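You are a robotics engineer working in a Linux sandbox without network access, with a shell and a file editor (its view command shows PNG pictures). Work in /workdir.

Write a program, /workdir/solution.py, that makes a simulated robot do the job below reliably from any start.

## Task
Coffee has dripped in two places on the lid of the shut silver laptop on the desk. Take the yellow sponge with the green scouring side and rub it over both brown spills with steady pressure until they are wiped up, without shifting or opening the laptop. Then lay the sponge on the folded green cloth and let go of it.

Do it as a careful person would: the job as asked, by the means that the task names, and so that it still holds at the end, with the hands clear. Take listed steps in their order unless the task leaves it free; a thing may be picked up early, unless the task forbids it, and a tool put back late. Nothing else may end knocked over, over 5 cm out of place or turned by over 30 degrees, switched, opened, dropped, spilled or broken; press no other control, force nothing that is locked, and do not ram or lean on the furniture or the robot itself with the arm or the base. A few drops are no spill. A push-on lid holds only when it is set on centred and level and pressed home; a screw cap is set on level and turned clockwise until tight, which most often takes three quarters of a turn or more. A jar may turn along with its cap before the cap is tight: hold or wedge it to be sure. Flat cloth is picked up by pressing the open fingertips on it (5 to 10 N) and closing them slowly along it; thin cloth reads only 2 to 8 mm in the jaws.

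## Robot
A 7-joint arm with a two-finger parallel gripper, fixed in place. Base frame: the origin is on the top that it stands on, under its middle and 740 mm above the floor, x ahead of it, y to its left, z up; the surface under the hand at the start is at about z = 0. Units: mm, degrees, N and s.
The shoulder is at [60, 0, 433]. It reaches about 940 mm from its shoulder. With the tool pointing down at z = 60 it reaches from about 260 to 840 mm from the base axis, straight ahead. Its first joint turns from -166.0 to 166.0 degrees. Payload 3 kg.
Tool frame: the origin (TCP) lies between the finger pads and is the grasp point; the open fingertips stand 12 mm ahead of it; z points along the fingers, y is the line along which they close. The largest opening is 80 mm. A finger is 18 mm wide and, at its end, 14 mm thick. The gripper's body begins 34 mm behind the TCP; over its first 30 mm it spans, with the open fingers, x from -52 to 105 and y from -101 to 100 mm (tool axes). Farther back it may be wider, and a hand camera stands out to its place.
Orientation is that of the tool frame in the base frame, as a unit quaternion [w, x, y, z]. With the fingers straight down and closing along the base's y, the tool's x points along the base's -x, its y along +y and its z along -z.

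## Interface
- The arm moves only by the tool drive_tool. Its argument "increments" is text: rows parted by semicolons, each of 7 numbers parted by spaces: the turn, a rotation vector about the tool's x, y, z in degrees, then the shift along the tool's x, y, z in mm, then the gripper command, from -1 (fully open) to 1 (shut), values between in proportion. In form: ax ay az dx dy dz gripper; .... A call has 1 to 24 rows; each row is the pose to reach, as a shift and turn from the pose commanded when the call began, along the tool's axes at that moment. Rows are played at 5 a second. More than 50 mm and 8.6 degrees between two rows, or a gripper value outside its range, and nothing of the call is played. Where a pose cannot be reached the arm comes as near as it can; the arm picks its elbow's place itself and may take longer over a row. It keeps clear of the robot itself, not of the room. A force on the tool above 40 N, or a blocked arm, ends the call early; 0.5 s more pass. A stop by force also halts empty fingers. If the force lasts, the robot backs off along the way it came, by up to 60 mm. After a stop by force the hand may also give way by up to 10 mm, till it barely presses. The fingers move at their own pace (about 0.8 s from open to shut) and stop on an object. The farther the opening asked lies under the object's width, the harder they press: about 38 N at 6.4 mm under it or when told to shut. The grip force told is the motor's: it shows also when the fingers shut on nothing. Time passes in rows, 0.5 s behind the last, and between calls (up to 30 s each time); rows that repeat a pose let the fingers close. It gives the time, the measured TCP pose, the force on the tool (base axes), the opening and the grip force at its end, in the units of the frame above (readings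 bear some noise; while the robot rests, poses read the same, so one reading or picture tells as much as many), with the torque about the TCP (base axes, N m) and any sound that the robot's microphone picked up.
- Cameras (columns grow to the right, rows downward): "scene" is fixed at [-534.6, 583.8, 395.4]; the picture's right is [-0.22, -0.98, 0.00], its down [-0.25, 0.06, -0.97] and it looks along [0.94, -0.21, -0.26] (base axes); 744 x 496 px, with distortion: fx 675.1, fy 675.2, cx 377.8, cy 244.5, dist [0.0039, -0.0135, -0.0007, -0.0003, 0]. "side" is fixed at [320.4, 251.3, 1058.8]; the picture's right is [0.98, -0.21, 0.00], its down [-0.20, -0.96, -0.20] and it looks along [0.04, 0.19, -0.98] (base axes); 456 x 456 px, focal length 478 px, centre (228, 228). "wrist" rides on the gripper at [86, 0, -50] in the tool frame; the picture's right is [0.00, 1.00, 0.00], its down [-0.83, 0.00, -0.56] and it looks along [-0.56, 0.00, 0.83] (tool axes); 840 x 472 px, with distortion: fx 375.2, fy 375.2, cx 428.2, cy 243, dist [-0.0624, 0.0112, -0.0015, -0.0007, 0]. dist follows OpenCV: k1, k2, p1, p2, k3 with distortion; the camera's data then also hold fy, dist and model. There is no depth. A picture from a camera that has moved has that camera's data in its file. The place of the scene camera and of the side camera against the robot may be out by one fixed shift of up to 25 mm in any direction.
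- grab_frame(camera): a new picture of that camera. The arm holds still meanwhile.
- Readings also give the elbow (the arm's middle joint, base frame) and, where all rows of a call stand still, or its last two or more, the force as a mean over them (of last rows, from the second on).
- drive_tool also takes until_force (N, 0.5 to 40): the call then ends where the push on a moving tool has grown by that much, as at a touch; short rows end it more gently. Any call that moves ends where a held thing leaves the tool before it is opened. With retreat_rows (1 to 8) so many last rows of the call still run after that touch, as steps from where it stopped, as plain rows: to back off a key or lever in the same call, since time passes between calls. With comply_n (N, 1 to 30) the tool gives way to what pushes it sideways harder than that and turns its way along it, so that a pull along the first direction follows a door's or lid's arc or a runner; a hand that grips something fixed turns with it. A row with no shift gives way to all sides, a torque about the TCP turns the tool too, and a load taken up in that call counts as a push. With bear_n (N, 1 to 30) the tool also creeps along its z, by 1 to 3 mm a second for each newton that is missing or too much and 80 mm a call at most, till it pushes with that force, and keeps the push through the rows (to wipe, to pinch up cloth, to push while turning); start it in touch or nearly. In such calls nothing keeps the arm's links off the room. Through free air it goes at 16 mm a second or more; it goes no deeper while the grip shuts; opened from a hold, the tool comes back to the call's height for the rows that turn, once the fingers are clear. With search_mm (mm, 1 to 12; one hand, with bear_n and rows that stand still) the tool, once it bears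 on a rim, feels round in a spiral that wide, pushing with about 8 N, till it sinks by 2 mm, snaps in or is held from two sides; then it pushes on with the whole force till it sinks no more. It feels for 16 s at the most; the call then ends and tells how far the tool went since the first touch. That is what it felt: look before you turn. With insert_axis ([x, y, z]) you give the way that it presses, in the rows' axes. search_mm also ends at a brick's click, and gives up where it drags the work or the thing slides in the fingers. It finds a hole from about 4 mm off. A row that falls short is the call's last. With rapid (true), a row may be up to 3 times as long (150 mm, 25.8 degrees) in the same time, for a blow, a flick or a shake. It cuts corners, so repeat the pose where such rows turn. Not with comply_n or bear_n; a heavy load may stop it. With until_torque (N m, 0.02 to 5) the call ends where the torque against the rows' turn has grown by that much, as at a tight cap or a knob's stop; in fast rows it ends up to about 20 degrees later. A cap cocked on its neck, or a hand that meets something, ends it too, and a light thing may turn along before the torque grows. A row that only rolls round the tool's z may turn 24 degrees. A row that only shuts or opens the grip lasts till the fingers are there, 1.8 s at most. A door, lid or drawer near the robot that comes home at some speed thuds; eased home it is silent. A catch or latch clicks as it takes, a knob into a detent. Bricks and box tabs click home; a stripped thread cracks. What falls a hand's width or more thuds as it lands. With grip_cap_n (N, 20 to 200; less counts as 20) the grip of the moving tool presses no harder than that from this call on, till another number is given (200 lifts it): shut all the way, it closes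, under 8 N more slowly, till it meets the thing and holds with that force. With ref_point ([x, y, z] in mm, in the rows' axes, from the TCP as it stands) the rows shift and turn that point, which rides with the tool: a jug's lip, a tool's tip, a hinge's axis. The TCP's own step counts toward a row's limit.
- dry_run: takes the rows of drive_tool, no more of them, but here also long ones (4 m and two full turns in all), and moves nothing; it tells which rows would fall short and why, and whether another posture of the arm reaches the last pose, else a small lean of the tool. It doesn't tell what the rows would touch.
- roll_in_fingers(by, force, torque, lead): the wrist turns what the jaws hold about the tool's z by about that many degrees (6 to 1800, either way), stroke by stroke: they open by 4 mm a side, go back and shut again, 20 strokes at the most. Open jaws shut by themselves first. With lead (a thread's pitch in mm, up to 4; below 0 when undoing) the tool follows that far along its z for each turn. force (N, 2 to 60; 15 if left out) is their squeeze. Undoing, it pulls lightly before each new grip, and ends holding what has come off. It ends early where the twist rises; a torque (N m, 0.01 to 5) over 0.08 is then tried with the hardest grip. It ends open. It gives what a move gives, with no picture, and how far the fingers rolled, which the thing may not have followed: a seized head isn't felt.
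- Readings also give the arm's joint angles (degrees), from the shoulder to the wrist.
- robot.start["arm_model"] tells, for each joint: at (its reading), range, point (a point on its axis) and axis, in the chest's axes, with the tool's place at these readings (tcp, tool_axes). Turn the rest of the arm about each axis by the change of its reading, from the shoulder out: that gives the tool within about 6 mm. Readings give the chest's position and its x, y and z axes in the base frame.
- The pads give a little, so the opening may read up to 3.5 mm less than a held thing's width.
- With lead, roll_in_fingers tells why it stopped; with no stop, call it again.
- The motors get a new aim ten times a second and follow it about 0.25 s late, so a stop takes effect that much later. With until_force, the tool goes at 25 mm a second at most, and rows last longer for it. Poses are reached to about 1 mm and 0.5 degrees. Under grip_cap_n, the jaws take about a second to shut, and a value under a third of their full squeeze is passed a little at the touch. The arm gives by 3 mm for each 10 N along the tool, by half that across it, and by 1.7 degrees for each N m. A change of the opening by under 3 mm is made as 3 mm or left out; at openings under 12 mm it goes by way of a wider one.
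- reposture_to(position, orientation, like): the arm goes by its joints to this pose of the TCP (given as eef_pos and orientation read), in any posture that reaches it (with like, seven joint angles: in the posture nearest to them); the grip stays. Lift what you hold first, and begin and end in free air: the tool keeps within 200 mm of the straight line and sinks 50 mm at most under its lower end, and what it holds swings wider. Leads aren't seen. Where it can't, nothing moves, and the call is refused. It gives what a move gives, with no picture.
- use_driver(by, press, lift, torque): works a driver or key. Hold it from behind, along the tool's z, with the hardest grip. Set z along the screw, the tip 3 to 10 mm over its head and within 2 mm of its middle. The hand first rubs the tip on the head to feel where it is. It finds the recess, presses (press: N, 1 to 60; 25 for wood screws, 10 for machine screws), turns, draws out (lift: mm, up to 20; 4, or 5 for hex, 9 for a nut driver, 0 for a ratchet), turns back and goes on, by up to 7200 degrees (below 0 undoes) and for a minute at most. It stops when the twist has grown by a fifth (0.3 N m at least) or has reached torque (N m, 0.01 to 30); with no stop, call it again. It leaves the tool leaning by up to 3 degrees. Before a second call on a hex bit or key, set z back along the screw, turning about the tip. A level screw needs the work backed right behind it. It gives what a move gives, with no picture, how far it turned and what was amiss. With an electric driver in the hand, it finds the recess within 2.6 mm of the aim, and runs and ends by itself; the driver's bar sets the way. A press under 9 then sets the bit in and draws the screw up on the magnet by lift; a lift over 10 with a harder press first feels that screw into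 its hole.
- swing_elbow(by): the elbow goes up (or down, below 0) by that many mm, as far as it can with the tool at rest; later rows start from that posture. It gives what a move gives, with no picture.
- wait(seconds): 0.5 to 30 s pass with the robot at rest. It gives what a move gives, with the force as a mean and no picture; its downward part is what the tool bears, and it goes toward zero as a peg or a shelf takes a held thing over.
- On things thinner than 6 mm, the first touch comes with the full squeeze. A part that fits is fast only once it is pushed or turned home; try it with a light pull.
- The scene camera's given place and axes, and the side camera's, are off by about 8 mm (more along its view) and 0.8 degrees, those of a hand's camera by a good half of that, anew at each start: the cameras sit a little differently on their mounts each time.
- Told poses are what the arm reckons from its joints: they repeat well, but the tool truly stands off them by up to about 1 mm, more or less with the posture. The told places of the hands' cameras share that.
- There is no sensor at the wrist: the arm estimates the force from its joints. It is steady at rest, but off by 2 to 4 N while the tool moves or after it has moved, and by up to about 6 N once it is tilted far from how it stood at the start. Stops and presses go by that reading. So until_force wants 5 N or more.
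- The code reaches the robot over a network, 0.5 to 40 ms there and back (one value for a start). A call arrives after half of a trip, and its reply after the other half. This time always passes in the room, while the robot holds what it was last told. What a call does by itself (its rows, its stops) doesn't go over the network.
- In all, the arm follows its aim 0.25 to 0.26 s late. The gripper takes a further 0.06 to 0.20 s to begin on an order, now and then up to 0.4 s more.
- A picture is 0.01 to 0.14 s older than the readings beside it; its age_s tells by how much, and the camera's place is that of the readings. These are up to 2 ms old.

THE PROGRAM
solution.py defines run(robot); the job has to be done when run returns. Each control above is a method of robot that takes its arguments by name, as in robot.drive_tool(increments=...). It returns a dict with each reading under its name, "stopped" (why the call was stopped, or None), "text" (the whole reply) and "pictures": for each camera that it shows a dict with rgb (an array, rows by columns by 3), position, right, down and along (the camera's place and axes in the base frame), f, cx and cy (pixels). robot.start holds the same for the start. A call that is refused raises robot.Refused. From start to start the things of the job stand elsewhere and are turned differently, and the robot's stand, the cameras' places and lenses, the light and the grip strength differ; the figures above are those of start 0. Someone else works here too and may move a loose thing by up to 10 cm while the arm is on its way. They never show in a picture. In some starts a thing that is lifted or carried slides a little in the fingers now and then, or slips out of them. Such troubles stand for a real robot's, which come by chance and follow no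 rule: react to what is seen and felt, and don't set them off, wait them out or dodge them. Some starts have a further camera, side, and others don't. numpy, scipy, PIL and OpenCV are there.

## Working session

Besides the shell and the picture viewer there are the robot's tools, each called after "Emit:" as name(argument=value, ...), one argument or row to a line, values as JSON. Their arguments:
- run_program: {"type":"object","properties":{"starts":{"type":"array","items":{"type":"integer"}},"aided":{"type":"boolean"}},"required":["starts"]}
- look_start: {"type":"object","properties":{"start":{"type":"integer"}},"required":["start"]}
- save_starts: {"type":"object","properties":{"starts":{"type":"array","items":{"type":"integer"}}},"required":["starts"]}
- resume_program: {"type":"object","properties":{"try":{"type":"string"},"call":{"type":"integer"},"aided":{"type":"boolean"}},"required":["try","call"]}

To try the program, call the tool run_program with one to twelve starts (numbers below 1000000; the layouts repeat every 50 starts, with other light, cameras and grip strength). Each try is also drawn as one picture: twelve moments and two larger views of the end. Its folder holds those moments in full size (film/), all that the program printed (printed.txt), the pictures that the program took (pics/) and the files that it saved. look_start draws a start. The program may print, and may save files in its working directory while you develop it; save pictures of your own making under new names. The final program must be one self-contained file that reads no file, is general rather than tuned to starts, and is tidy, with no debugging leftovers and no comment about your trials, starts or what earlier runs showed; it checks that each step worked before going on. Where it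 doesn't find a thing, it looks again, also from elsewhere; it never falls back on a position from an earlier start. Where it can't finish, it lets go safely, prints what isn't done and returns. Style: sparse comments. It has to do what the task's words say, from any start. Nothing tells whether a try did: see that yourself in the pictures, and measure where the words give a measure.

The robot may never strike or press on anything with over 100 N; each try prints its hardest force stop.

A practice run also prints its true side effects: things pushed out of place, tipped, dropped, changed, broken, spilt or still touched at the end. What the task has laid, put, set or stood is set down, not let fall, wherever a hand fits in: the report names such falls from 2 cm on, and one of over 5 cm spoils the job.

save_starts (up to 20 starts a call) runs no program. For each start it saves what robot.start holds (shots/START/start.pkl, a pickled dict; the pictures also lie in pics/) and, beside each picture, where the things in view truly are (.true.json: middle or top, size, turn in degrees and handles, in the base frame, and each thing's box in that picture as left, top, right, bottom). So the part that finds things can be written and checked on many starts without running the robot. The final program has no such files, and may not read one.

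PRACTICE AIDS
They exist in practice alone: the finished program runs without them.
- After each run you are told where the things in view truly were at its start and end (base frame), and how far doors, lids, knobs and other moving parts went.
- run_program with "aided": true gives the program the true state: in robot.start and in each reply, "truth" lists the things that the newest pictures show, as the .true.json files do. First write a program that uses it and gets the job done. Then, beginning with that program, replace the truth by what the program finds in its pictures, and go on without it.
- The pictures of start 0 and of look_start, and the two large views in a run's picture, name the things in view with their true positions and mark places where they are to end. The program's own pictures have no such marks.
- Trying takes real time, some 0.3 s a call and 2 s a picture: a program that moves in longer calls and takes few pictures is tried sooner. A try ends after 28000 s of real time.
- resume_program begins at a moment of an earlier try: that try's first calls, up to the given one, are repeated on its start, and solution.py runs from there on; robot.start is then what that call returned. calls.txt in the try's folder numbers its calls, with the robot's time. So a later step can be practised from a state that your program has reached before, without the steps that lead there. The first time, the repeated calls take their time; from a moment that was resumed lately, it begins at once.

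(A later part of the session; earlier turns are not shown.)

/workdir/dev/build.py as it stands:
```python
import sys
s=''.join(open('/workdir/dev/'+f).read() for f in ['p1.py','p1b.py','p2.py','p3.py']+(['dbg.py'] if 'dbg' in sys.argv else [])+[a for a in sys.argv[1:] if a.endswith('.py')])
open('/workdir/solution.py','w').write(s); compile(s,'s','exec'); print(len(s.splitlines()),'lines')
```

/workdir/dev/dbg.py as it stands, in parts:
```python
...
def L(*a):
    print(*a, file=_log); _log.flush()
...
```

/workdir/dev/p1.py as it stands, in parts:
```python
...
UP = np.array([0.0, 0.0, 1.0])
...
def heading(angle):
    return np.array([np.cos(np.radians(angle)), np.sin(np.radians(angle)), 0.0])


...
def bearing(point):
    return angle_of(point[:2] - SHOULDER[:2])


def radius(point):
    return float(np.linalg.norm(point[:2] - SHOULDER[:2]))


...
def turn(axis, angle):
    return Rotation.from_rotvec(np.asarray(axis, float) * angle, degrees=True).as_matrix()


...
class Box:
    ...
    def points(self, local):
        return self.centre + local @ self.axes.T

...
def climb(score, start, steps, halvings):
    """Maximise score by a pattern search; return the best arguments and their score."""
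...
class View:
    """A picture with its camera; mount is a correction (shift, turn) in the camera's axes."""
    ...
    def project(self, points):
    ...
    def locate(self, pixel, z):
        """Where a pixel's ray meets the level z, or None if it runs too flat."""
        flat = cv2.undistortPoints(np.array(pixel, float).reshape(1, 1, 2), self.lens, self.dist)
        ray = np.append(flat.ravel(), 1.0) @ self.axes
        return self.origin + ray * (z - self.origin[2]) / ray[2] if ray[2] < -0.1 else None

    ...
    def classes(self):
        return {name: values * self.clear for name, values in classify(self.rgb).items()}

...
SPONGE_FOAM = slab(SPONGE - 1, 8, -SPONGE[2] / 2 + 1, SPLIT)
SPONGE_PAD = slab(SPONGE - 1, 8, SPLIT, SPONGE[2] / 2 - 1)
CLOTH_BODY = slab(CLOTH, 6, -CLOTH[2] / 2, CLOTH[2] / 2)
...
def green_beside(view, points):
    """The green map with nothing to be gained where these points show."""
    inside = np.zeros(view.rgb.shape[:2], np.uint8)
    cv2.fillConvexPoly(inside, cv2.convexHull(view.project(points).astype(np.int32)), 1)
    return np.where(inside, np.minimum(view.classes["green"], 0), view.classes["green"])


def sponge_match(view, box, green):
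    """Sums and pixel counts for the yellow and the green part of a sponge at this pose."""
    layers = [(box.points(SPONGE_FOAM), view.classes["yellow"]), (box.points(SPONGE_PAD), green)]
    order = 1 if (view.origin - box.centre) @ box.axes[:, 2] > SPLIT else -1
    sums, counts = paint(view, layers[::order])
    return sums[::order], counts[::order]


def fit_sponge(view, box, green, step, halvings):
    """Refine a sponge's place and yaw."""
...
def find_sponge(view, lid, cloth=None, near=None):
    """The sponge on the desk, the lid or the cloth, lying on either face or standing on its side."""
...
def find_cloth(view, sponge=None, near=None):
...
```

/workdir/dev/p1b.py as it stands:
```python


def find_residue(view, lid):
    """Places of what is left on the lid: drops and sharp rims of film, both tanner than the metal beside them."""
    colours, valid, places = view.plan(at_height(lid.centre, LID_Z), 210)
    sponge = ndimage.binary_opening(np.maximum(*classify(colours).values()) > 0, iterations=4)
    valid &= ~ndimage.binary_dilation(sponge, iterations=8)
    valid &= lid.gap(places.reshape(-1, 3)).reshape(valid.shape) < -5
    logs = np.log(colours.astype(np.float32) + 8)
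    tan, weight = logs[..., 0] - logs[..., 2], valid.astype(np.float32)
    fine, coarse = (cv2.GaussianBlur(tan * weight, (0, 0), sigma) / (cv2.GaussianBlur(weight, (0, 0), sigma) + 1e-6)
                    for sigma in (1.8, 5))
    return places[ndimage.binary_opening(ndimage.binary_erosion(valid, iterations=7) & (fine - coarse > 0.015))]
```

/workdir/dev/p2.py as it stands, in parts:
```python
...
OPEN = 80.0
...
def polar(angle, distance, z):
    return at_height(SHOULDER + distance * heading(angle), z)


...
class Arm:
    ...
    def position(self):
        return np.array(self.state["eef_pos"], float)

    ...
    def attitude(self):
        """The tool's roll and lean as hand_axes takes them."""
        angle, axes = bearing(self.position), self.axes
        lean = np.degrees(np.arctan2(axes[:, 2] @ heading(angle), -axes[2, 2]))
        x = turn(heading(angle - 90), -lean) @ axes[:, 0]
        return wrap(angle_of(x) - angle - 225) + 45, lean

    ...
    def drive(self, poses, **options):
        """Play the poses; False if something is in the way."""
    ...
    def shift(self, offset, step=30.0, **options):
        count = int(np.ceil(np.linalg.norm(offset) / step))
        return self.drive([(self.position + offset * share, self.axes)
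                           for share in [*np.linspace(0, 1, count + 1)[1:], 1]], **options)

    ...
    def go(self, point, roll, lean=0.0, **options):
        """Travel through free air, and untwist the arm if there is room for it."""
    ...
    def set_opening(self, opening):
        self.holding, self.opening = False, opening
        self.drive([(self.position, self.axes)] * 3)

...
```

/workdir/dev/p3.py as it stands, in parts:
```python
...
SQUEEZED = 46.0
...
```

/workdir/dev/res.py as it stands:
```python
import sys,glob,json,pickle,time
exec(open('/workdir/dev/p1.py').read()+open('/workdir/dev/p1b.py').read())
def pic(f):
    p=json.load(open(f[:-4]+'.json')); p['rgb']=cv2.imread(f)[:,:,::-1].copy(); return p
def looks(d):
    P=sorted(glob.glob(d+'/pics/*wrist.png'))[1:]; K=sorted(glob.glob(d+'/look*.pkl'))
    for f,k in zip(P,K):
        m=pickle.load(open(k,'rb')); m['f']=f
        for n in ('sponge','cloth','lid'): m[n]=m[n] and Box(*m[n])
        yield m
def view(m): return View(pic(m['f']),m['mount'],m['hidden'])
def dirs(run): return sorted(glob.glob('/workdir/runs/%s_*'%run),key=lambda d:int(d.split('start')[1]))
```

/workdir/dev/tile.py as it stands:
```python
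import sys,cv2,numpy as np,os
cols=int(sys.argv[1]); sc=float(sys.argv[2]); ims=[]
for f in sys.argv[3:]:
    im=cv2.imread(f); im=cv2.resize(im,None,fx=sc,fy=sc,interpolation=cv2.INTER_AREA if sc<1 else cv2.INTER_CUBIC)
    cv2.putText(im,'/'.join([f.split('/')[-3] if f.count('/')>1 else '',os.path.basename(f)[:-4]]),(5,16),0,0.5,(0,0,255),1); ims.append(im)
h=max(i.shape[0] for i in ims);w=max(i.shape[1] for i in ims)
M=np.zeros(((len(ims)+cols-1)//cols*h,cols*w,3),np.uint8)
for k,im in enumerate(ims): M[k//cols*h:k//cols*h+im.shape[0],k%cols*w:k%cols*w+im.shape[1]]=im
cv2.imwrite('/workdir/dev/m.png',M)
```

View /workdir/dev/m.png

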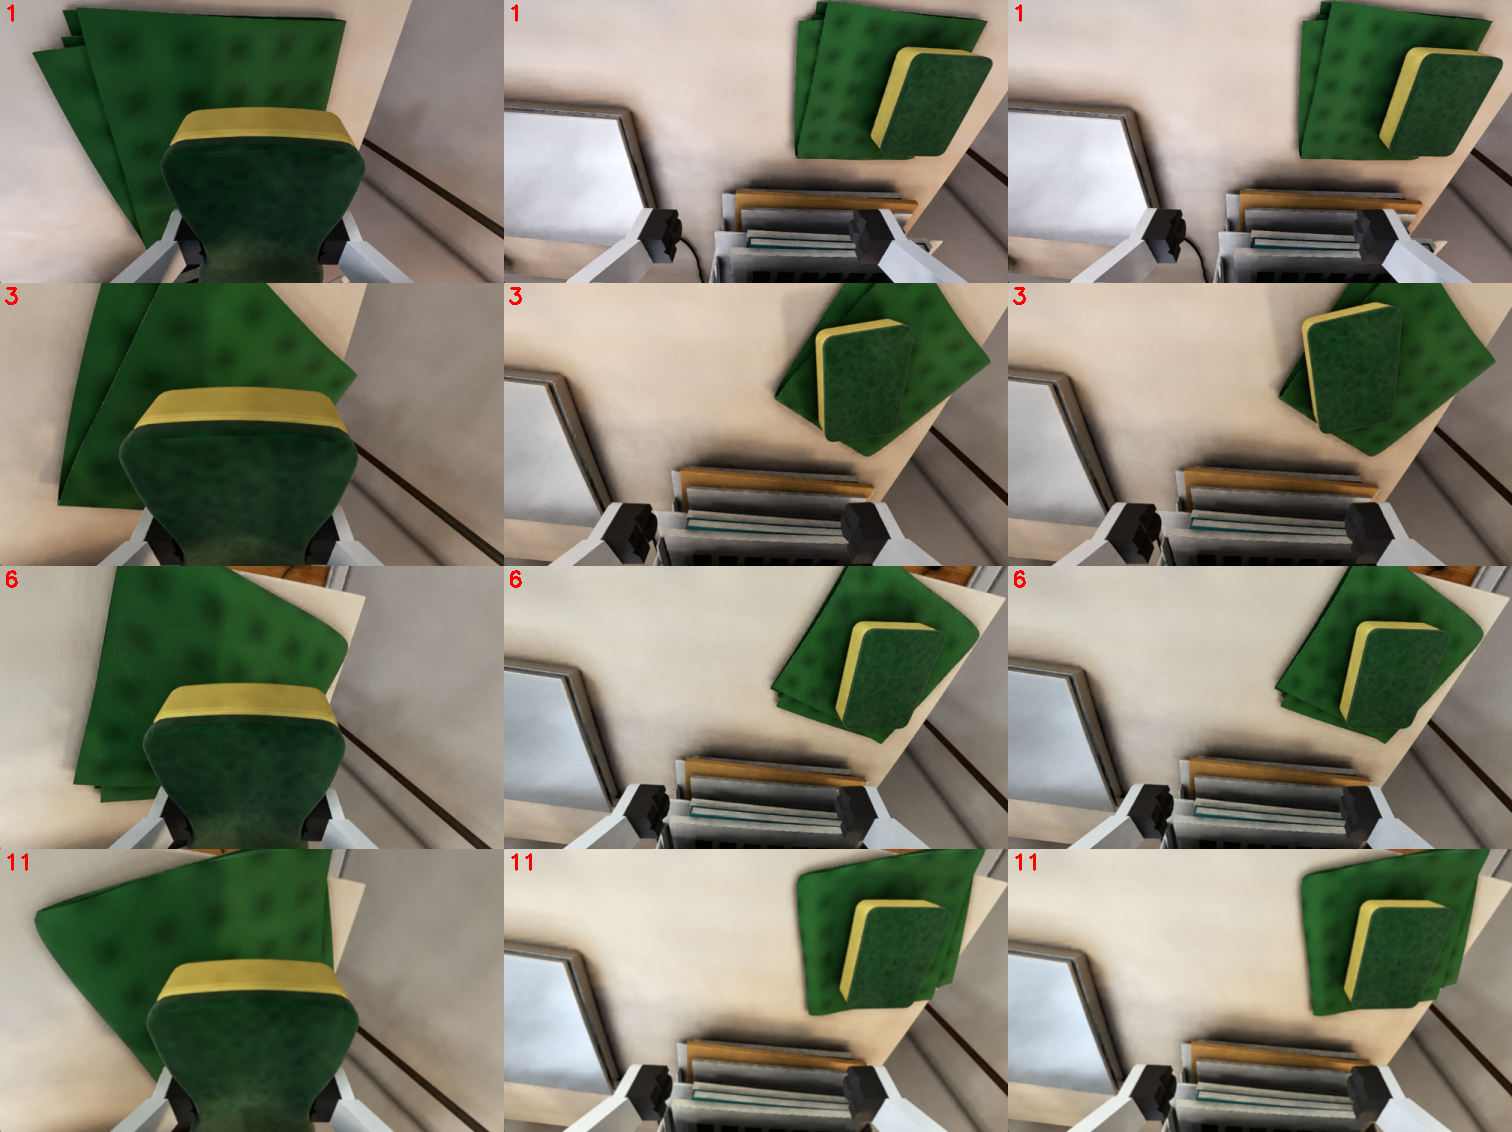

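```bash
cd /workdir/runs; tail -22 015_start3/calls.txt | head -10; tail -16 015_start1/calls.txt | head -8; cd ../dev; cat > x2.py <<'E'
def tr(robot, arm, tag):
    r = robot.grab_frame(camera="wrist")
    t = r["truth"]
    t = t if isinstance(t, list) else t.get("things", t)
    b = bearing(arm.position); o = heading(b)
    for x in (t if isinstance(t, list) else t.get("wrist", [])):
        if x["name"].startswith("sponge"):
            c = np.array(x["centre"]); L("TR", tag, "tcp r %.0f z %.0f" % (radius(arm.position), arm.position[2]), "w", arm.state["width"], "sponge r %.0f z %.0f top %.0f" % (radius(c), c[2], x["top_z"]), arm.state["ft_force"])
def run(robot):
    arm = Arm(robot); arm.opening = SQUEEZED
    arm.shift(-30 * UP, step=2.5, until_force=5); tr(robot, arm, "down")
    arm.set_opening(OPEN); tr(robot, arm, "open")
    for k in range(4):
        arm.shift(14 * UP, step=10); tr(robot, arm, "up")
E
python3 build.py dbg x2.py
```

```text
104 154.5 s drive_tool
105 166.0 s drive_tool
106 166.0 s grab_frame
107 168.3 s drive_tool
108 168.3 s grab_frame
109 170.5 s drive_tool
110 170.5 s grab_frame
111 175.5 s drive_tool
112 175.5 s grab_frame
113 178.9 s drive_tool
101 154.9 s drive_tool
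102 166.5 s drive_tool
103 166.5 s grab_frame
104 171.5 s drive_tool
105 171.5 s grab_frame
106 174.9 s drive_tool
107 176.3 s drive_tool
108 178.2 s drive_tool
939 lines
```

Emit:
resume_program(
  try="015_start3",
  call=112,
  aided=true,
)

```text
start 3: the program ran to its end; ended at 185 s after 12 calls; force stops 0; side effects: none; picture: runs/016_start3/film.png
truly, at the start (base frame, mm): sponge middle [337.0, 518.0, 16.0]; folded cleaning cloth middle [575.0, 691.0, 10.0], turned -72.0 degrees; laptop lid middle [347.0, 233.0, 24.0], turned to -0.0 degrees (shut 0.0, open 125.0); laptop middle [348.0, 232.0, 8.0], turned -135.0 degrees; computer mouse middle [162.0, 67.0, 17.0], turned -53.0 degrees
truly, at the end (base frame, mm): sponge middle [571.0, 686.0, 36.0]; folded cleaning cloth middle [575.0, 691.0, 10.0], turned -72.0 degrees; document envelope middle [718.0, 448.0, 155.0], turned -136.0 degrees; stuffed envelope middle [725.0, 447.0, 103.0], turned -136.0 degrees; stuffed envelope middle [727.0, 453.0, 161.0], turned -132.0 degrees; diary middle [721.0, 445.0, 88.0], turned -135.0 degrees; time book middle [725.0, 439.0, 135.0], turned -133.0 degrees; report middle [734.0, 445.0, 145.0], turned -133.0 degrees; magazine middle [720.0, 433.0, 97.0], turned -133.0 degrees; document envelope middle [717.0, 442.0, 35.0], turned -135.0 degrees; report middle [732.0, 440.0, 77.0], turned -136.0 degrees; report middle [727.0, 442.0, 41.0], turned -133.0 degrees; cash book middle [726.0, 444.0, 26.0], turned -135.0 degrees; report middle [721.0, 442.0, 16.0], turned -133.0 degrees; report middle [725.0, 438.0, 197.0], turned -133.0 degrees; document envelope middle [718.0, 443.0, 222.0], turned -134.0 degrees
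truly, parts that move: laptop lid turns from 0 (shut) to 125 (open) degrees: -0 at the start, -0 to -0 on the way, -0 at the end; desk window left crank turns from 0 (shut) to 1440 (open) degrees: 0 at the start, 0 to 0 on the way, 0 at the end
```

```bash
cd /workdir/runs; grep TR 016*/log.txt; cd ../dev; python3 tile.py 3 0.6 $(ls ../runs/016*/pics/*wrist.png | tail -6)
```

```text
TR down tcp r 842 z 56 w 47.2 sponge r 848 z 45 top 72 [0.3, -1.5, 1.3]
TR open tcp r 842 z 56 w 80.0 sponge r 855 z 36 top 52 [0.1, -1.7, 0.6]
TR up tcp r 842 z 70 w 80.0 sponge r 855 z 36 top 52 [-1.3, -1.3, 0.9]
TR up tcp r 842 z 84 w 80.0 sponge r 855 z 36 top 52 [-0.7, -0.6, 0.4]
TR up tcp r 842 z 97 w 80.0 sponge r 855 z 36 top 52 [-0.4, -0.6, 0.4]
TR up tcp r 842 z 111 w 80.0 sponge r 855 z 36 top 52 [-1.1, -0.4, 0.8]
```

View /workdir/dev/m.png

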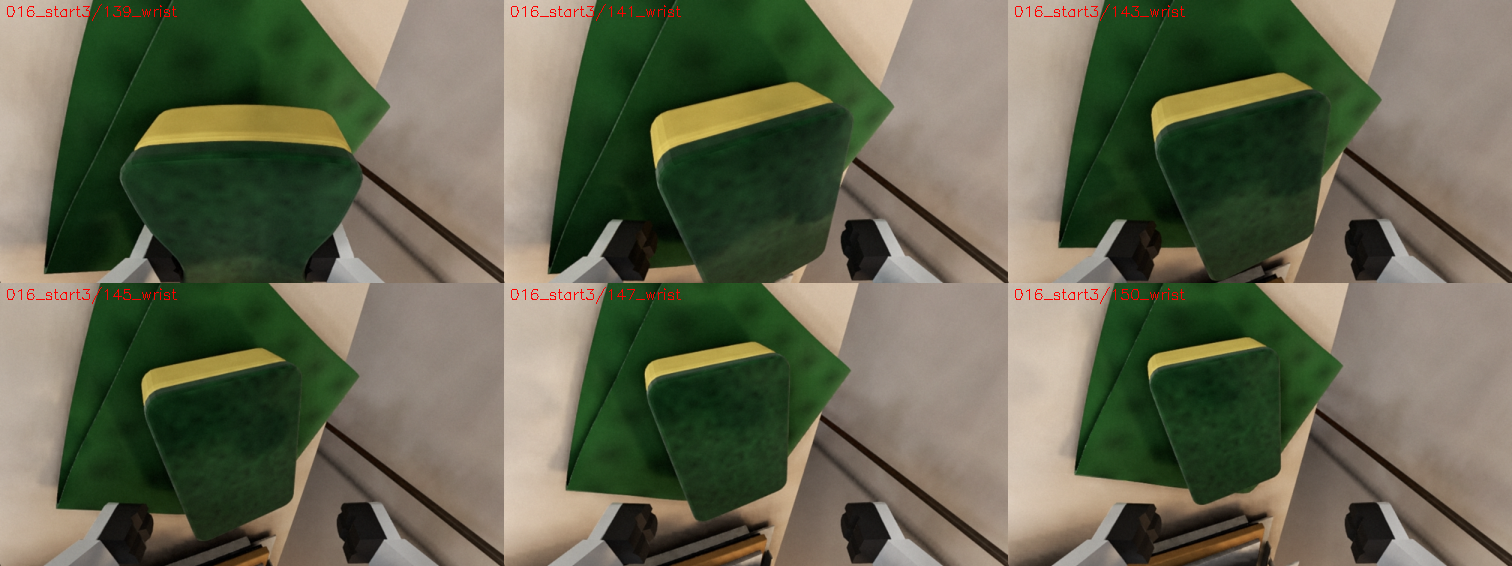

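```bash
cd /workdir/runs; ls 015_start1/film 015_start3/film; ls 015_start3/pics | tail -12; sed -n '/>> lay_down/,$p' 015_start3/log.txt | grep -i -E 'TEXT|sound|thud|heard' | cut -c1-600;  sed -n '/>> lay_down/,$p' 015_start1/log.txt | grep -i -E 'TEXT|sound|thud|heard' | cut -c1-600
```

```text
015_start1/film:
00_0s.png
01_13s.png
02_38s.png
03_53s.png
04_66s.png
05_78s.png
06_97s.png
07_109s.png
08_122s.png
09_136s.png
10_176s.png
11_195s.png

015_start3/film:
00_0s.png
01_20s.png
02_38s.png
03_48s.png
04_66s.png
05_79s.png
06_97s.png
07_109s.png
08_128s.png
09_147s.png
10_189s.png
11_202s.png
133_wrist.json
133_wrist.png
136_wrist.json
136_wrist.png
141_wrist.json
141_wrist.png
144_wrist.json
144_wrist.png
146_wrist.json
146_wrist.png
148_wrist.json
148_wrist.png
```

```bash
cd /workdir/dev; python3 - <<'E'
s=open('x2.py').read()
s=s[:s.index('def run')]+'''def run(robot):
    arm = Arm(robot); arm.opening = SQUEEZED
    arm.shift(-30 * UP, step=2.5, until_force=5)
    point, roll = arm.position, arm.attitude[0]
    arm.set_opening(OPEN)
    arm.shift(55 * UP, step=10); tr(robot, arm, "up")
    arm.go(polar(bearing(point), min(radius(point) - 90, 740), 170), roll); tr(robot, arm, "back")
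'''
open('x2.py','w').write(s)
E
python3 build.py dbg x2.py
```

```text
940 lines
```

Emit:
resume_program(
  try="015_start3",
  call=112,
  aided=true,
)

```text
start 3: the program ran to its end; ended at 184 s after 6 calls; force stops 0; side effects: none; picture: runs/017_start3/film.png
truly, at the start (base frame, mm): sponge middle [337.0, 518.0, 16.0]; folded cleaning cloth middle [575.0, 691.0, 10.0], turned -72.0 degrees; laptop lid middle [347.0, 233.0, 24.0], turned to -0.0 degrees (shut 0.0, open 125.0); laptop middle [348.0, 232.0, 8.0], turned -135.0 degrees; computer mouse middle [162.0, 67.0, 17.0], turned -53.0 degrees
truly, at the end (base frame, mm): sponge middle [573.0, 686.0, 37.0]; folded cleaning cloth middle [575.0, 691.0, 10.0], turned -72.0 degrees; document envelope middle [718.0, 448.0, 155.0], turned -136.0 degrees; stuffed envelope middle [727.0, 453.0, 161.0], turned -132.0 degrees; document envelope middle [718.0, 443.0, 222.0], turned -134.0 degrees; agenda middle [721.0, 435.0, 207.0], turned -134.0 degrees; report middle [725.0, 438.0, 197.0], turned -133.0 degrees; time book middle [725.0, 439.0, 135.0], turned -133.0 degrees; stuffed envelope middle [725.0, 447.0, 103.0], turned -136.0 degrees; magazine middle [726.0, 437.0, 215.0], turned -134.0 degrees; report middle [734.0, 445.0, 145.0], turned -133.0 degrees; diary middle [721.0, 445.0, 88.0], turned -135.0 degrees; stuffed envelope middle [729.0, 439.0, 227.0], turned -138.0 degrees; magazine middle [720.0, 433.0, 97.0], turned -133.0 degrees; report middle [732.0, 440.0, 77.0], turned -136.0 degrees; document envelope middle [717.0, 442.0, 35.0], turned -135.0 degrees
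truly, parts that move: laptop lid turns from 0 (shut) to 125 (open) degrees: -0 at the start, -0 to -0 on the way, -0 at the end
```

```bash
cd /workdir/runs; grep TR 017*/log.txt; tail -7 017*/calls.txt; sed -n '112,118p' 015_start3/calls.txt
```

```text
TR up tcp r 842 z 110 w 80.0 sponge r 857 z 36 top 52 [-1.6, -1.4, 1.0]
TR back tcp r 740 z 171 w 80.0 sponge r 857 z 37 top 52 [-1.5, -1.3, 0.1]
112 175.5 s grab_frame
113 178.7 s drive_tool
114 180.2 s drive_tool
115 182.1 s drive_tool
116 182.1 s grab_frame
117 183.6 s drive_tool
118 183.6 s grab_frame
112 175.5 s grab_frame
113 178.9 s drive_tool
114 180.5 s drive_tool
115 182.4 s drive_tool
116 183.9 s drive_tool
117 183.9 s grab_frame
118 188.8 s wait
```

```bash
cd /workdir/dev; python3 - <<'E'
s=open('x2.py').read()
s=s[:s.index('def run')]+'''def run(robot):
    arm = Arm(robot)
    tr(robot, arm, "open")
    for k in range(4):
        arm.shift(14 * UP, step=10); tr(robot, arm, "up")
'''
open('x2.py','w').write(s)
E
python3 build.py dbg x2.py; nproc; uptime
```

```text
938 lines
2
 14:58:24 up  8:22,  0 users,  load average: 0.12, 0.04, 0.01
```

Emit:
resume_program(
  try="015_start3",
  call=114,
  aided=true,
)

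```text
start 3: the program ran to its end; ended at 185 s after 9 calls; force stops 0; side effects: sponge is still touched; picture: runs/018_start3/film.png
truly, at the start (base frame, mm): sponge middle [337.0, 518.0, 16.0]; folded cleaning cloth middle [575.0, 691.0, 10.0], turned -72.0 degrees; laptop lid middle [347.0, 233.0, 24.0], turned to -0.0 degrees (shut 0.0, open 125.0); laptop middle [348.0, 232.0, 8.0], turned -135.0 degrees; computer mouse middle [162.0, 67.0, 17.0], turned -53.0 degrees
truly, at the end (base frame, mm): sponge middle [580.0, 694.0, 86.0]; folded cleaning cloth middle [575.0, 691.0, 10.0], turned -72.0 degrees; document envelope middle [718.0, 448.0, 155.0], turned -136.0 degrees; stuffed envelope middle [725.0, 447.0, 103.0], turned -136.0 degrees; stuffed envelope middle [727.0, 453.0, 161.0], turned -132.0 degrees; diary middle [721.0, 445.0, 88.0], turned -135.0 degrees; time book middle [725.0, 439.0, 135.0], turned -133.0 degrees; report middle [734.0, 445.0, 145.0], turned -133.0 degrees; magazine middle [720.0, 433.0, 97.0], turned -133.0 degrees; document envelope middle [717.0, 442.0, 35.0], turned -135.0 degrees; report middle [732.0, 440.0, 77.0], turned -136.0 degrees; report middle [727.0, 442.0, 41.0], turned -133.0 degrees; cash book middle [726.0, 444.0, 26.0], turned -135.0 degrees; report middle [721.0, 442.0, 16.0], turned -133.0 degrees; report middle [725.0, 438.0, 197.0], turned -133.0 degrees; document envelope middle [718.0, 443.0, 222.0], turned -134.0 degrees
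truly, parts that move: laptop lid turns from 0 (shut) to 125 (open) degrees: -0 at the start, -0 to -0 on the way, -0 at the end
```

```bash
cd /workdir/runs; grep TR 018*/log.txt; cd ../dev; python3 tile.py 3 0.6 $(ls ../runs/018*/pics/*wrist.png | tail -6)
```

```text
TR open tcp r 842 z 56 w 80.0 sponge r 854 z 42 top 64 [0.1, -1.8, -0.2]
TR up tcp r 842 z 70 w 80.0 sponge r 861 z 49 top 78 [-1.4, -2.4, -0.6]
TR up tcp r 841 z 84 w 80.0 sponge r 865 z 59 top 92 [-0.8, -1.8, 0.2]
TR up tcp r 842 z 98 w 80.0 sponge r 867 z 73 top 106 [-1.6, -1.6, -0.2]
TR up tcp r 842 z 112 w 80.0 sponge r 867 z 86 top 120 [-0.3, -0.7, -0.1]
```

View /workdir/dev/m.png

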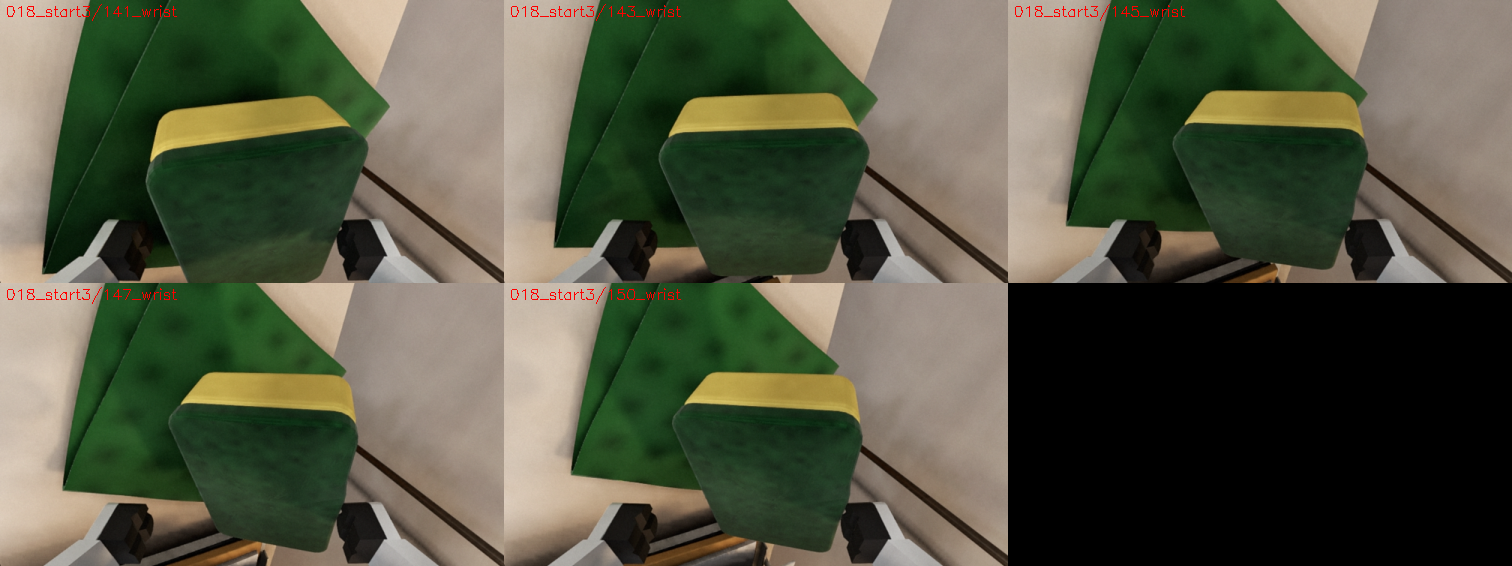

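```bash
cd /workdir/dev; cat > t8.py <<'E'
exec(open('res.py').read())
m=list(looks('/workdir/runs/015_start3'))[17]
def height_of(view, box):
    neutral = np.minimum(view.classes["green"], 0)
    def moved(c):
        return replace(box, centre=box.centre + c[:3], axes=turn(UP, c[3]) @ box.axes @ turn([1, 0, 0], c[4]))
    fits = [climb(lambda c: sponge_match(view, moved(c), neutral)[0] @ [2, 1], [0,0,z,0,0], [6, 6, 6, 6, 8], 4) for z in (0,15)]
    c, s = max(fits, key=lambda f: f[1])
    return moved(c), [(f[0].round(), round(f[1])) for f in fits]
for run in ('016','018'):
    for f in sorted(glob.glob('/workdir/runs/%s*/pics/*wrist.png'%run))[-5:]:
        v=View(pic(f),m['mount']); t=time.time()
        b,info=height_of(v,m['sponge'])
        print(f[-30:], b.centre.round(), info, (v.classes['yellow']>0).sum(), round(time.time()-t,2))
E
python3 t8.py
```

```text
/016_start3/pics/141_wrist.png [566. 676.  36.] [(array([ 1.,  2.,  1., -3., 10.]), 16256), (array([-4.,  9., 14., -4.,  8.]), 14319)] 17225 0.31
/016_start3/pics/143_wrist.png [565. 685.  48.] [(array([0., 1., 1., 0., 6.]), 7415), (array([ 0., 11., 13., -1.,  7.]), 10677)] 11517 0.27
/016_start3/pics/145_wrist.png [566. 681.  42.] [(array([  0.,   1.,   1.,   8., -11.]), 6317), (array([ 1.,  7.,  8.,  7., -9.]), 8100)] 8125 0.17
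/016_start3/pics/147_wrist.png [565. 680.  44.] [(array([  0.,   0.,  -2.,   8., -14.]), 4506), (array([  0.,   6.,   9.,   8., -12.]), 4730)] 6038 0.18
/016_start3/pics/150_wrist.png [565. 680.  44.] [(array([  0.,   2.,   2.,   7., -11.]), 3779), (array([  0.,   6.,   9.,  10., -19.]), 3898)] 4693 0.14
/018_start3/pics/141_wrist.png [566. 682.  49.] [(array([ 6.,  4.,  4., -8.,  0.]), 26785), (array([ 2.,  8., 14., -8.,  1.]), 29891)] 19386 0.26
/018_start3/pics/143_wrist.png [571. 682.  48.] [(array([  6.,   8.,  14.,   8., -33.]), 19579), (array([  0.,   0.,  15.,  -2., -20.]), 5160)] 17095 0.26
/018_start3/pics/145_wrist.png [578. 688.  54.] [(array([ 14.,  14.,  20.,   9., -40.]), 22177), (array([ 15.,   4.,  10.,  -2., -27.]), 10418)] 16169 0.37
/018_start3/pics/147_wrist.png [581. 692.  71.] [(array([ 16.,  18.,  36.,  10., -43.]), 24847), (array([ 12.,  14.,  35.,   9., -41.]), 19166)] 15661 0.31
/018_start3/pics/150_wrist.png [583. 681.  69.] [(array([-36.,   6., -72., -30., -16.]), 0), (array([ 18.,   7.,  34.,   2., -35.]), 10783)] 15701 0.23
```

```bash
cd /workdir/dev; python3 - <<'E'
s=open('x2.py').read()
s=s[:s.index('def run')]+'''def area(robot):
    v = View(robot.grab_frame(camera="wrist")["pictures"]["wrist"])
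    return (v.classes["yellow"] > 0).sum()
def run(robot):
    arm = Arm(robot)
    p, R = arm.position, arm.axes
    def shake(): arm.drive([(p + s * R[:, 0], R) for s in (8, -8, 8, -8, 8, -8, 0, 0)])
    def twist(): arm.drive([(p, R @ turn(UP, a)) for a in (8, 16, 8, 0, -8, -16, -8, 0, 0)])
    def half(): arm.set_opening(60); arm.set_opening(OPEN)
    def full(): arm.set_opening(46); arm.set_opening(OPEN)
    def slide(): arm.drive([(p + s * heading(bearing(p)), R) for s in (-10, -20, -10, 0, 0)])
    for name in ORDER:
        locals()[name]()
        a = area(robot); arm.shift(16 * UP, step=8); b = area(robot); tr(robot, arm, "%s ratio %.2f" % (name, b / a))
        if b / a < 0.79: break
        arm.drive([(p + 8 * UP, R), (p, R), (p, R)])
ORDER = ["shake", "twist", "half", "full"]
'''
open('x2.py','w').write(s)
E
python3 build.py dbg x2.py
```

```text
950 lines
```

Emit:
resume_program(
  try="015_start3",
  call=114,
  aided=true,
)

```text
start 3: the program ran to its end; ended at 188 s after 11 calls; force stops 0; side effects: sponge is still touched; picture: runs/019_start3/film.png
truly, at the start (base frame, mm): sponge middle [337.0, 518.0, 16.0]; folded cleaning cloth middle [575.0, 691.0, 10.0], turned -72.0 degrees; laptop lid middle [347.0, 233.0, 24.0], turned to -0.0 degrees (shut 0.0, open 125.0); laptop middle [348.0, 232.0, 8.0], turned -135.0 degrees; computer mouse middle [162.0, 67.0, 17.0], turned -53.0 degrees
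truly, at the end (base frame, mm): sponge middle [578.0, 690.0, 49.0]; folded cleaning cloth middle [573.0, 685.0, 10.0], turned -73.0 degrees; diary middle [721.0, 445.0, 88.0], turned -135.0 degrees; stuffed envelope middle [725.0, 447.0, 103.0], turned -136.0 degrees; document envelope middle [717.0, 442.0, 35.0], turned -135.0 degrees; report middle [727.0, 442.0, 41.0], turned -133.0 degrees; cash book middle [726.0, 444.0, 26.0], turned -135.0 degrees; report middle [721.0, 442.0, 16.0], turned -133.0 degrees; document envelope middle [718.0, 448.0, 155.0], turned -136.0 degrees; report middle [732.0, 440.0, 77.0], turned -136.0 degrees; magazine middle [720.0, 433.0, 97.0], turned -133.0 degrees; stuffed envelope middle [727.0, 453.0, 161.0], turned -132.0 degrees; time book middle [725.0, 439.0, 135.0], turned -133.0 degrees; report middle [734.0, 445.0, 145.0], turned -133.0 degrees; report middle [725.0, 438.0, 197.0], turned -133.0 degrees; document envelope middle [718.0, 443.0, 222.0], turned -134.0 degrees
truly, parts that move: laptop lid turns from 0 (shut) to 125 (open) degrees: -0 at the start, -0 to -0 on the way, -0 at the end
```

```bash
cd /workdir/runs; grep TR 019*/log.txt
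```

```text
TR shake ratio 0.81 tcp r 842 z 72 w 80.0 sponge r 861 z 50 top 79 [-1.4, -0.7, -0.1]
TR twist ratio 0.72 tcp r 842 z 71 w 80.0 sponge r 863 z 49 top 79 [-1.4, -0.9, -0.2]
```

```bash
cd /workdir/dev; python3 - <<'E'
s=open('x2.py').read()
s=s[:s.index('def area')]+'''def spot(robot):
    v = View(robot.grab_frame(camera="wrist")["pictures"]["wrist"])
    labels, _ = ndimage.label(v.classes["yellow"] > 0)
    k = np.bincount(labels[labels > 0]).argmax()
    return v.locate(ndimage.center_of_mass(labels == k)[::-1], 33)
def run(robot):
    arm = Arm(robot)
    p, R = arm.position, arm.axes
    def none(): pass
    def half(): arm.set_opening(60); arm.set_opening(OPEN)
    def full(): arm.set_opening(46); arm.set_opening(OPEN)
    def slow(): 
        arm.set_opening(46)
        for w in range(50, 82, 5): arm.set_opening(w)
    for name in ORDER:
        locals()[name]()
        arm.shift(6 * UP, step=6); a = spot(robot); arm.shift(20 * R[:, 0], step=8); b = spot(robot); tr(robot, arm, "%s moved %.1f" % (name, (b - a) @ R[:, 0]))
        if (b - a) @ R[:, 0] < 10: break
        arm.drive([(p + 6 * UP + 10 * R[:, 0], R), (p + 6 * UP, R), (p, R), (p, R)])
    arm.shift(16 * UP, step=8); tr(robot, arm, "end")
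ORDER = ["none", "half", "full", "slow", "full"]
'''
open('x2.py','w').write(s)
E
python3 build.py dbg x2.py
```

```text
954 lines
```

Emit:
resume_program(
  try="015_start3",
  call=114,
  aided=true,
)

```text
start 3: the program ran to its end; ended at 190 s after 15 calls; force stops 0; side effects: none; picture: runs/020_start3/film.png
truly, at the start (base frame, mm): sponge middle [337.0, 518.0, 16.0]; folded cleaning cloth middle [575.0, 691.0, 10.0], turned -72.0 degrees; laptop lid middle [347.0, 233.0, 24.0], turned to -0.0 degrees (shut 0.0, open 125.0); laptop middle [348.0, 232.0, 8.0], turned -135.0 degrees; computer mouse middle [162.0, 67.0, 17.0], turned -53.0 degrees
truly, at the end (base frame, mm): sponge middle [570.0, 682.0, 36.0]; folded cleaning cloth middle [574.0, 689.0, 10.0], turned -72.0 degrees; diary middle [721.0, 445.0, 88.0], turned -135.0 degrees; stuffed envelope middle [725.0, 447.0, 103.0], turned -136.0 degrees; document envelope middle [717.0, 442.0, 35.0], turned -135.0 degrees; document envelope middle [718.0, 448.0, 155.0], turned -136.0 degrees; report middle [727.0, 442.0, 41.0], turned -133.0 degrees; cash book middle [726.0, 444.0, 26.0], turned -135.0 degrees; report middle [721.0, 442.0, 16.0], turned -133.0 degrees; stuffed envelope middle [727.0, 453.0, 161.0], turned -132.0 degrees; magazine middle [720.0, 433.0, 97.0], turned -133.0 degrees; report middle [732.0, 440.0, 77.0], turned -136.0 degrees; time book middle [725.0, 439.0, 135.0], turned -133.0 degrees; report middle [734.0, 445.0, 145.0], turned -133.0 degrees; report middle [725.0, 438.0, 197.0], turned -133.0 degrees; document envelope middle [718.0, 443.0, 222.0], turned -134.0 degrees
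truly, parts that move: laptop lid turns from 0 (shut) to 125 (open) degrees: -0 at the start, -0 to -0 on the way, -0 at the end
```

```bash
cd /workdir/runs; grep TR 020*/log.txt
```

```text
TR none moved 17.2 tcp r 842 z 62 w 80.0 sponge r 858 z 44 top 69 [0.1, -2.1, 1.0]
TR half moved -1.3 tcp r 842 z 61 w 80.0 sponge r 852 z 36 top 52 [-0.7, -1.1, 1.0]
TR end tcp r 843 z 77 w 80.0 sponge r 852 z 36 top 52 [0.5, -1.5, -0.6]
```

```bash
cd /workdir/dev; cat > t6.py <<'E'
exec(open('res.py').read())
ims=[]
for d in dirs('015'):
    L=[m for m in looks(d) if m['who'].startswith('rests')]
    for m in L[:1]:
        v=view(m); t=time.time()
        c=find_cloth(v,near=m['cloth']) or m['cloth']
        s=find_sponge(v,m['lid'],c,m['sponge'])
        n=fit_sponge(v,m['sponge'],green_beside(v,c.points(CLOTH_BODY)),4,6)
        print(d[-8:], s and (s.centre.round(),round(s.yaw),round(s.score)), 'near',n.centre.round(),round(n.yaw),round(n.score),np.round(sponge_match(v,n,v.classes['green'])).tolist(),round(time.time()-t,1))
        im=v.rgb[:,:,::-1].copy(); im[v.classes['yellow']>0]=(0,255,255)
        for b,cols in ((s,((0,0,255),(255,0,0))),(n,((255,0,255),(255,255,255)))):
          if b:
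            for P,col in zip((SPONGE_FOAM,SPONGE_PAD),cols): cv2.polylines(im,[cv2.convexHull(v.project(b.points(P)).astype(np.int32))],True,col,1)
        ims.append(im[:330,440:])
while len(ims)%4: ims.append(ims[0]*0)
cv2.imwrite('m.png',np.vstack([np.hstack(ims[k:k+4]) for k in range(0,len(ims),4)]))
E
python3 t6.py
```

```text
5_start1 (array([633., 680.,  35.]), 140, 14206) near [607. 640.  35.] 144 -9456 [[-2782.0, 12834.0], [3381.0, 20795.0]] 2.1
5_start3 (array([556., 668.,  35.]), 154, 6158) near [557. 668.  35.] 153 6213 [[3117.0, 23989.0], [3166.0, 24147.0]] 1.7
5_start6 None near [561. 687.  35.] -179 -2924 [[-344.0, 15141.0], [2612.0, 19743.0]] 1.1
5_start7 (array([626., 646.,  35.]), 140, 8512) near [626. 646.  35.] 139 8583 [[4329.0, 21949.0], [4362.0, 22229.0]] 1.3
_start11 (array([556., 718.,  35.]), 54, 3897) near [564. 702.  35.] -164 -1446 [[9.0, 17397.0], [2904.0, 20519.0]] 1.2
_start19 (array([602., 684.,  35.]), 50, 3357) near [613. 656.  35.] 140 2770 [[1423.0, 21825.0], [4326.0, 22034.0]] 1.9
_start26 (array([572., 677.,  35.]), 143, 8092) near [573. 678.  35.] 143 8228 [[4054.0, 20729.0], [4093.0, 21419.0]] 1.7
_start36 (array([919.,  46.,  35.]), 94, 8614) near [919.  46.  35.] 94 8695 [[4358.0, 21955.0], [4403.0, 22089.0]] 1.6
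```

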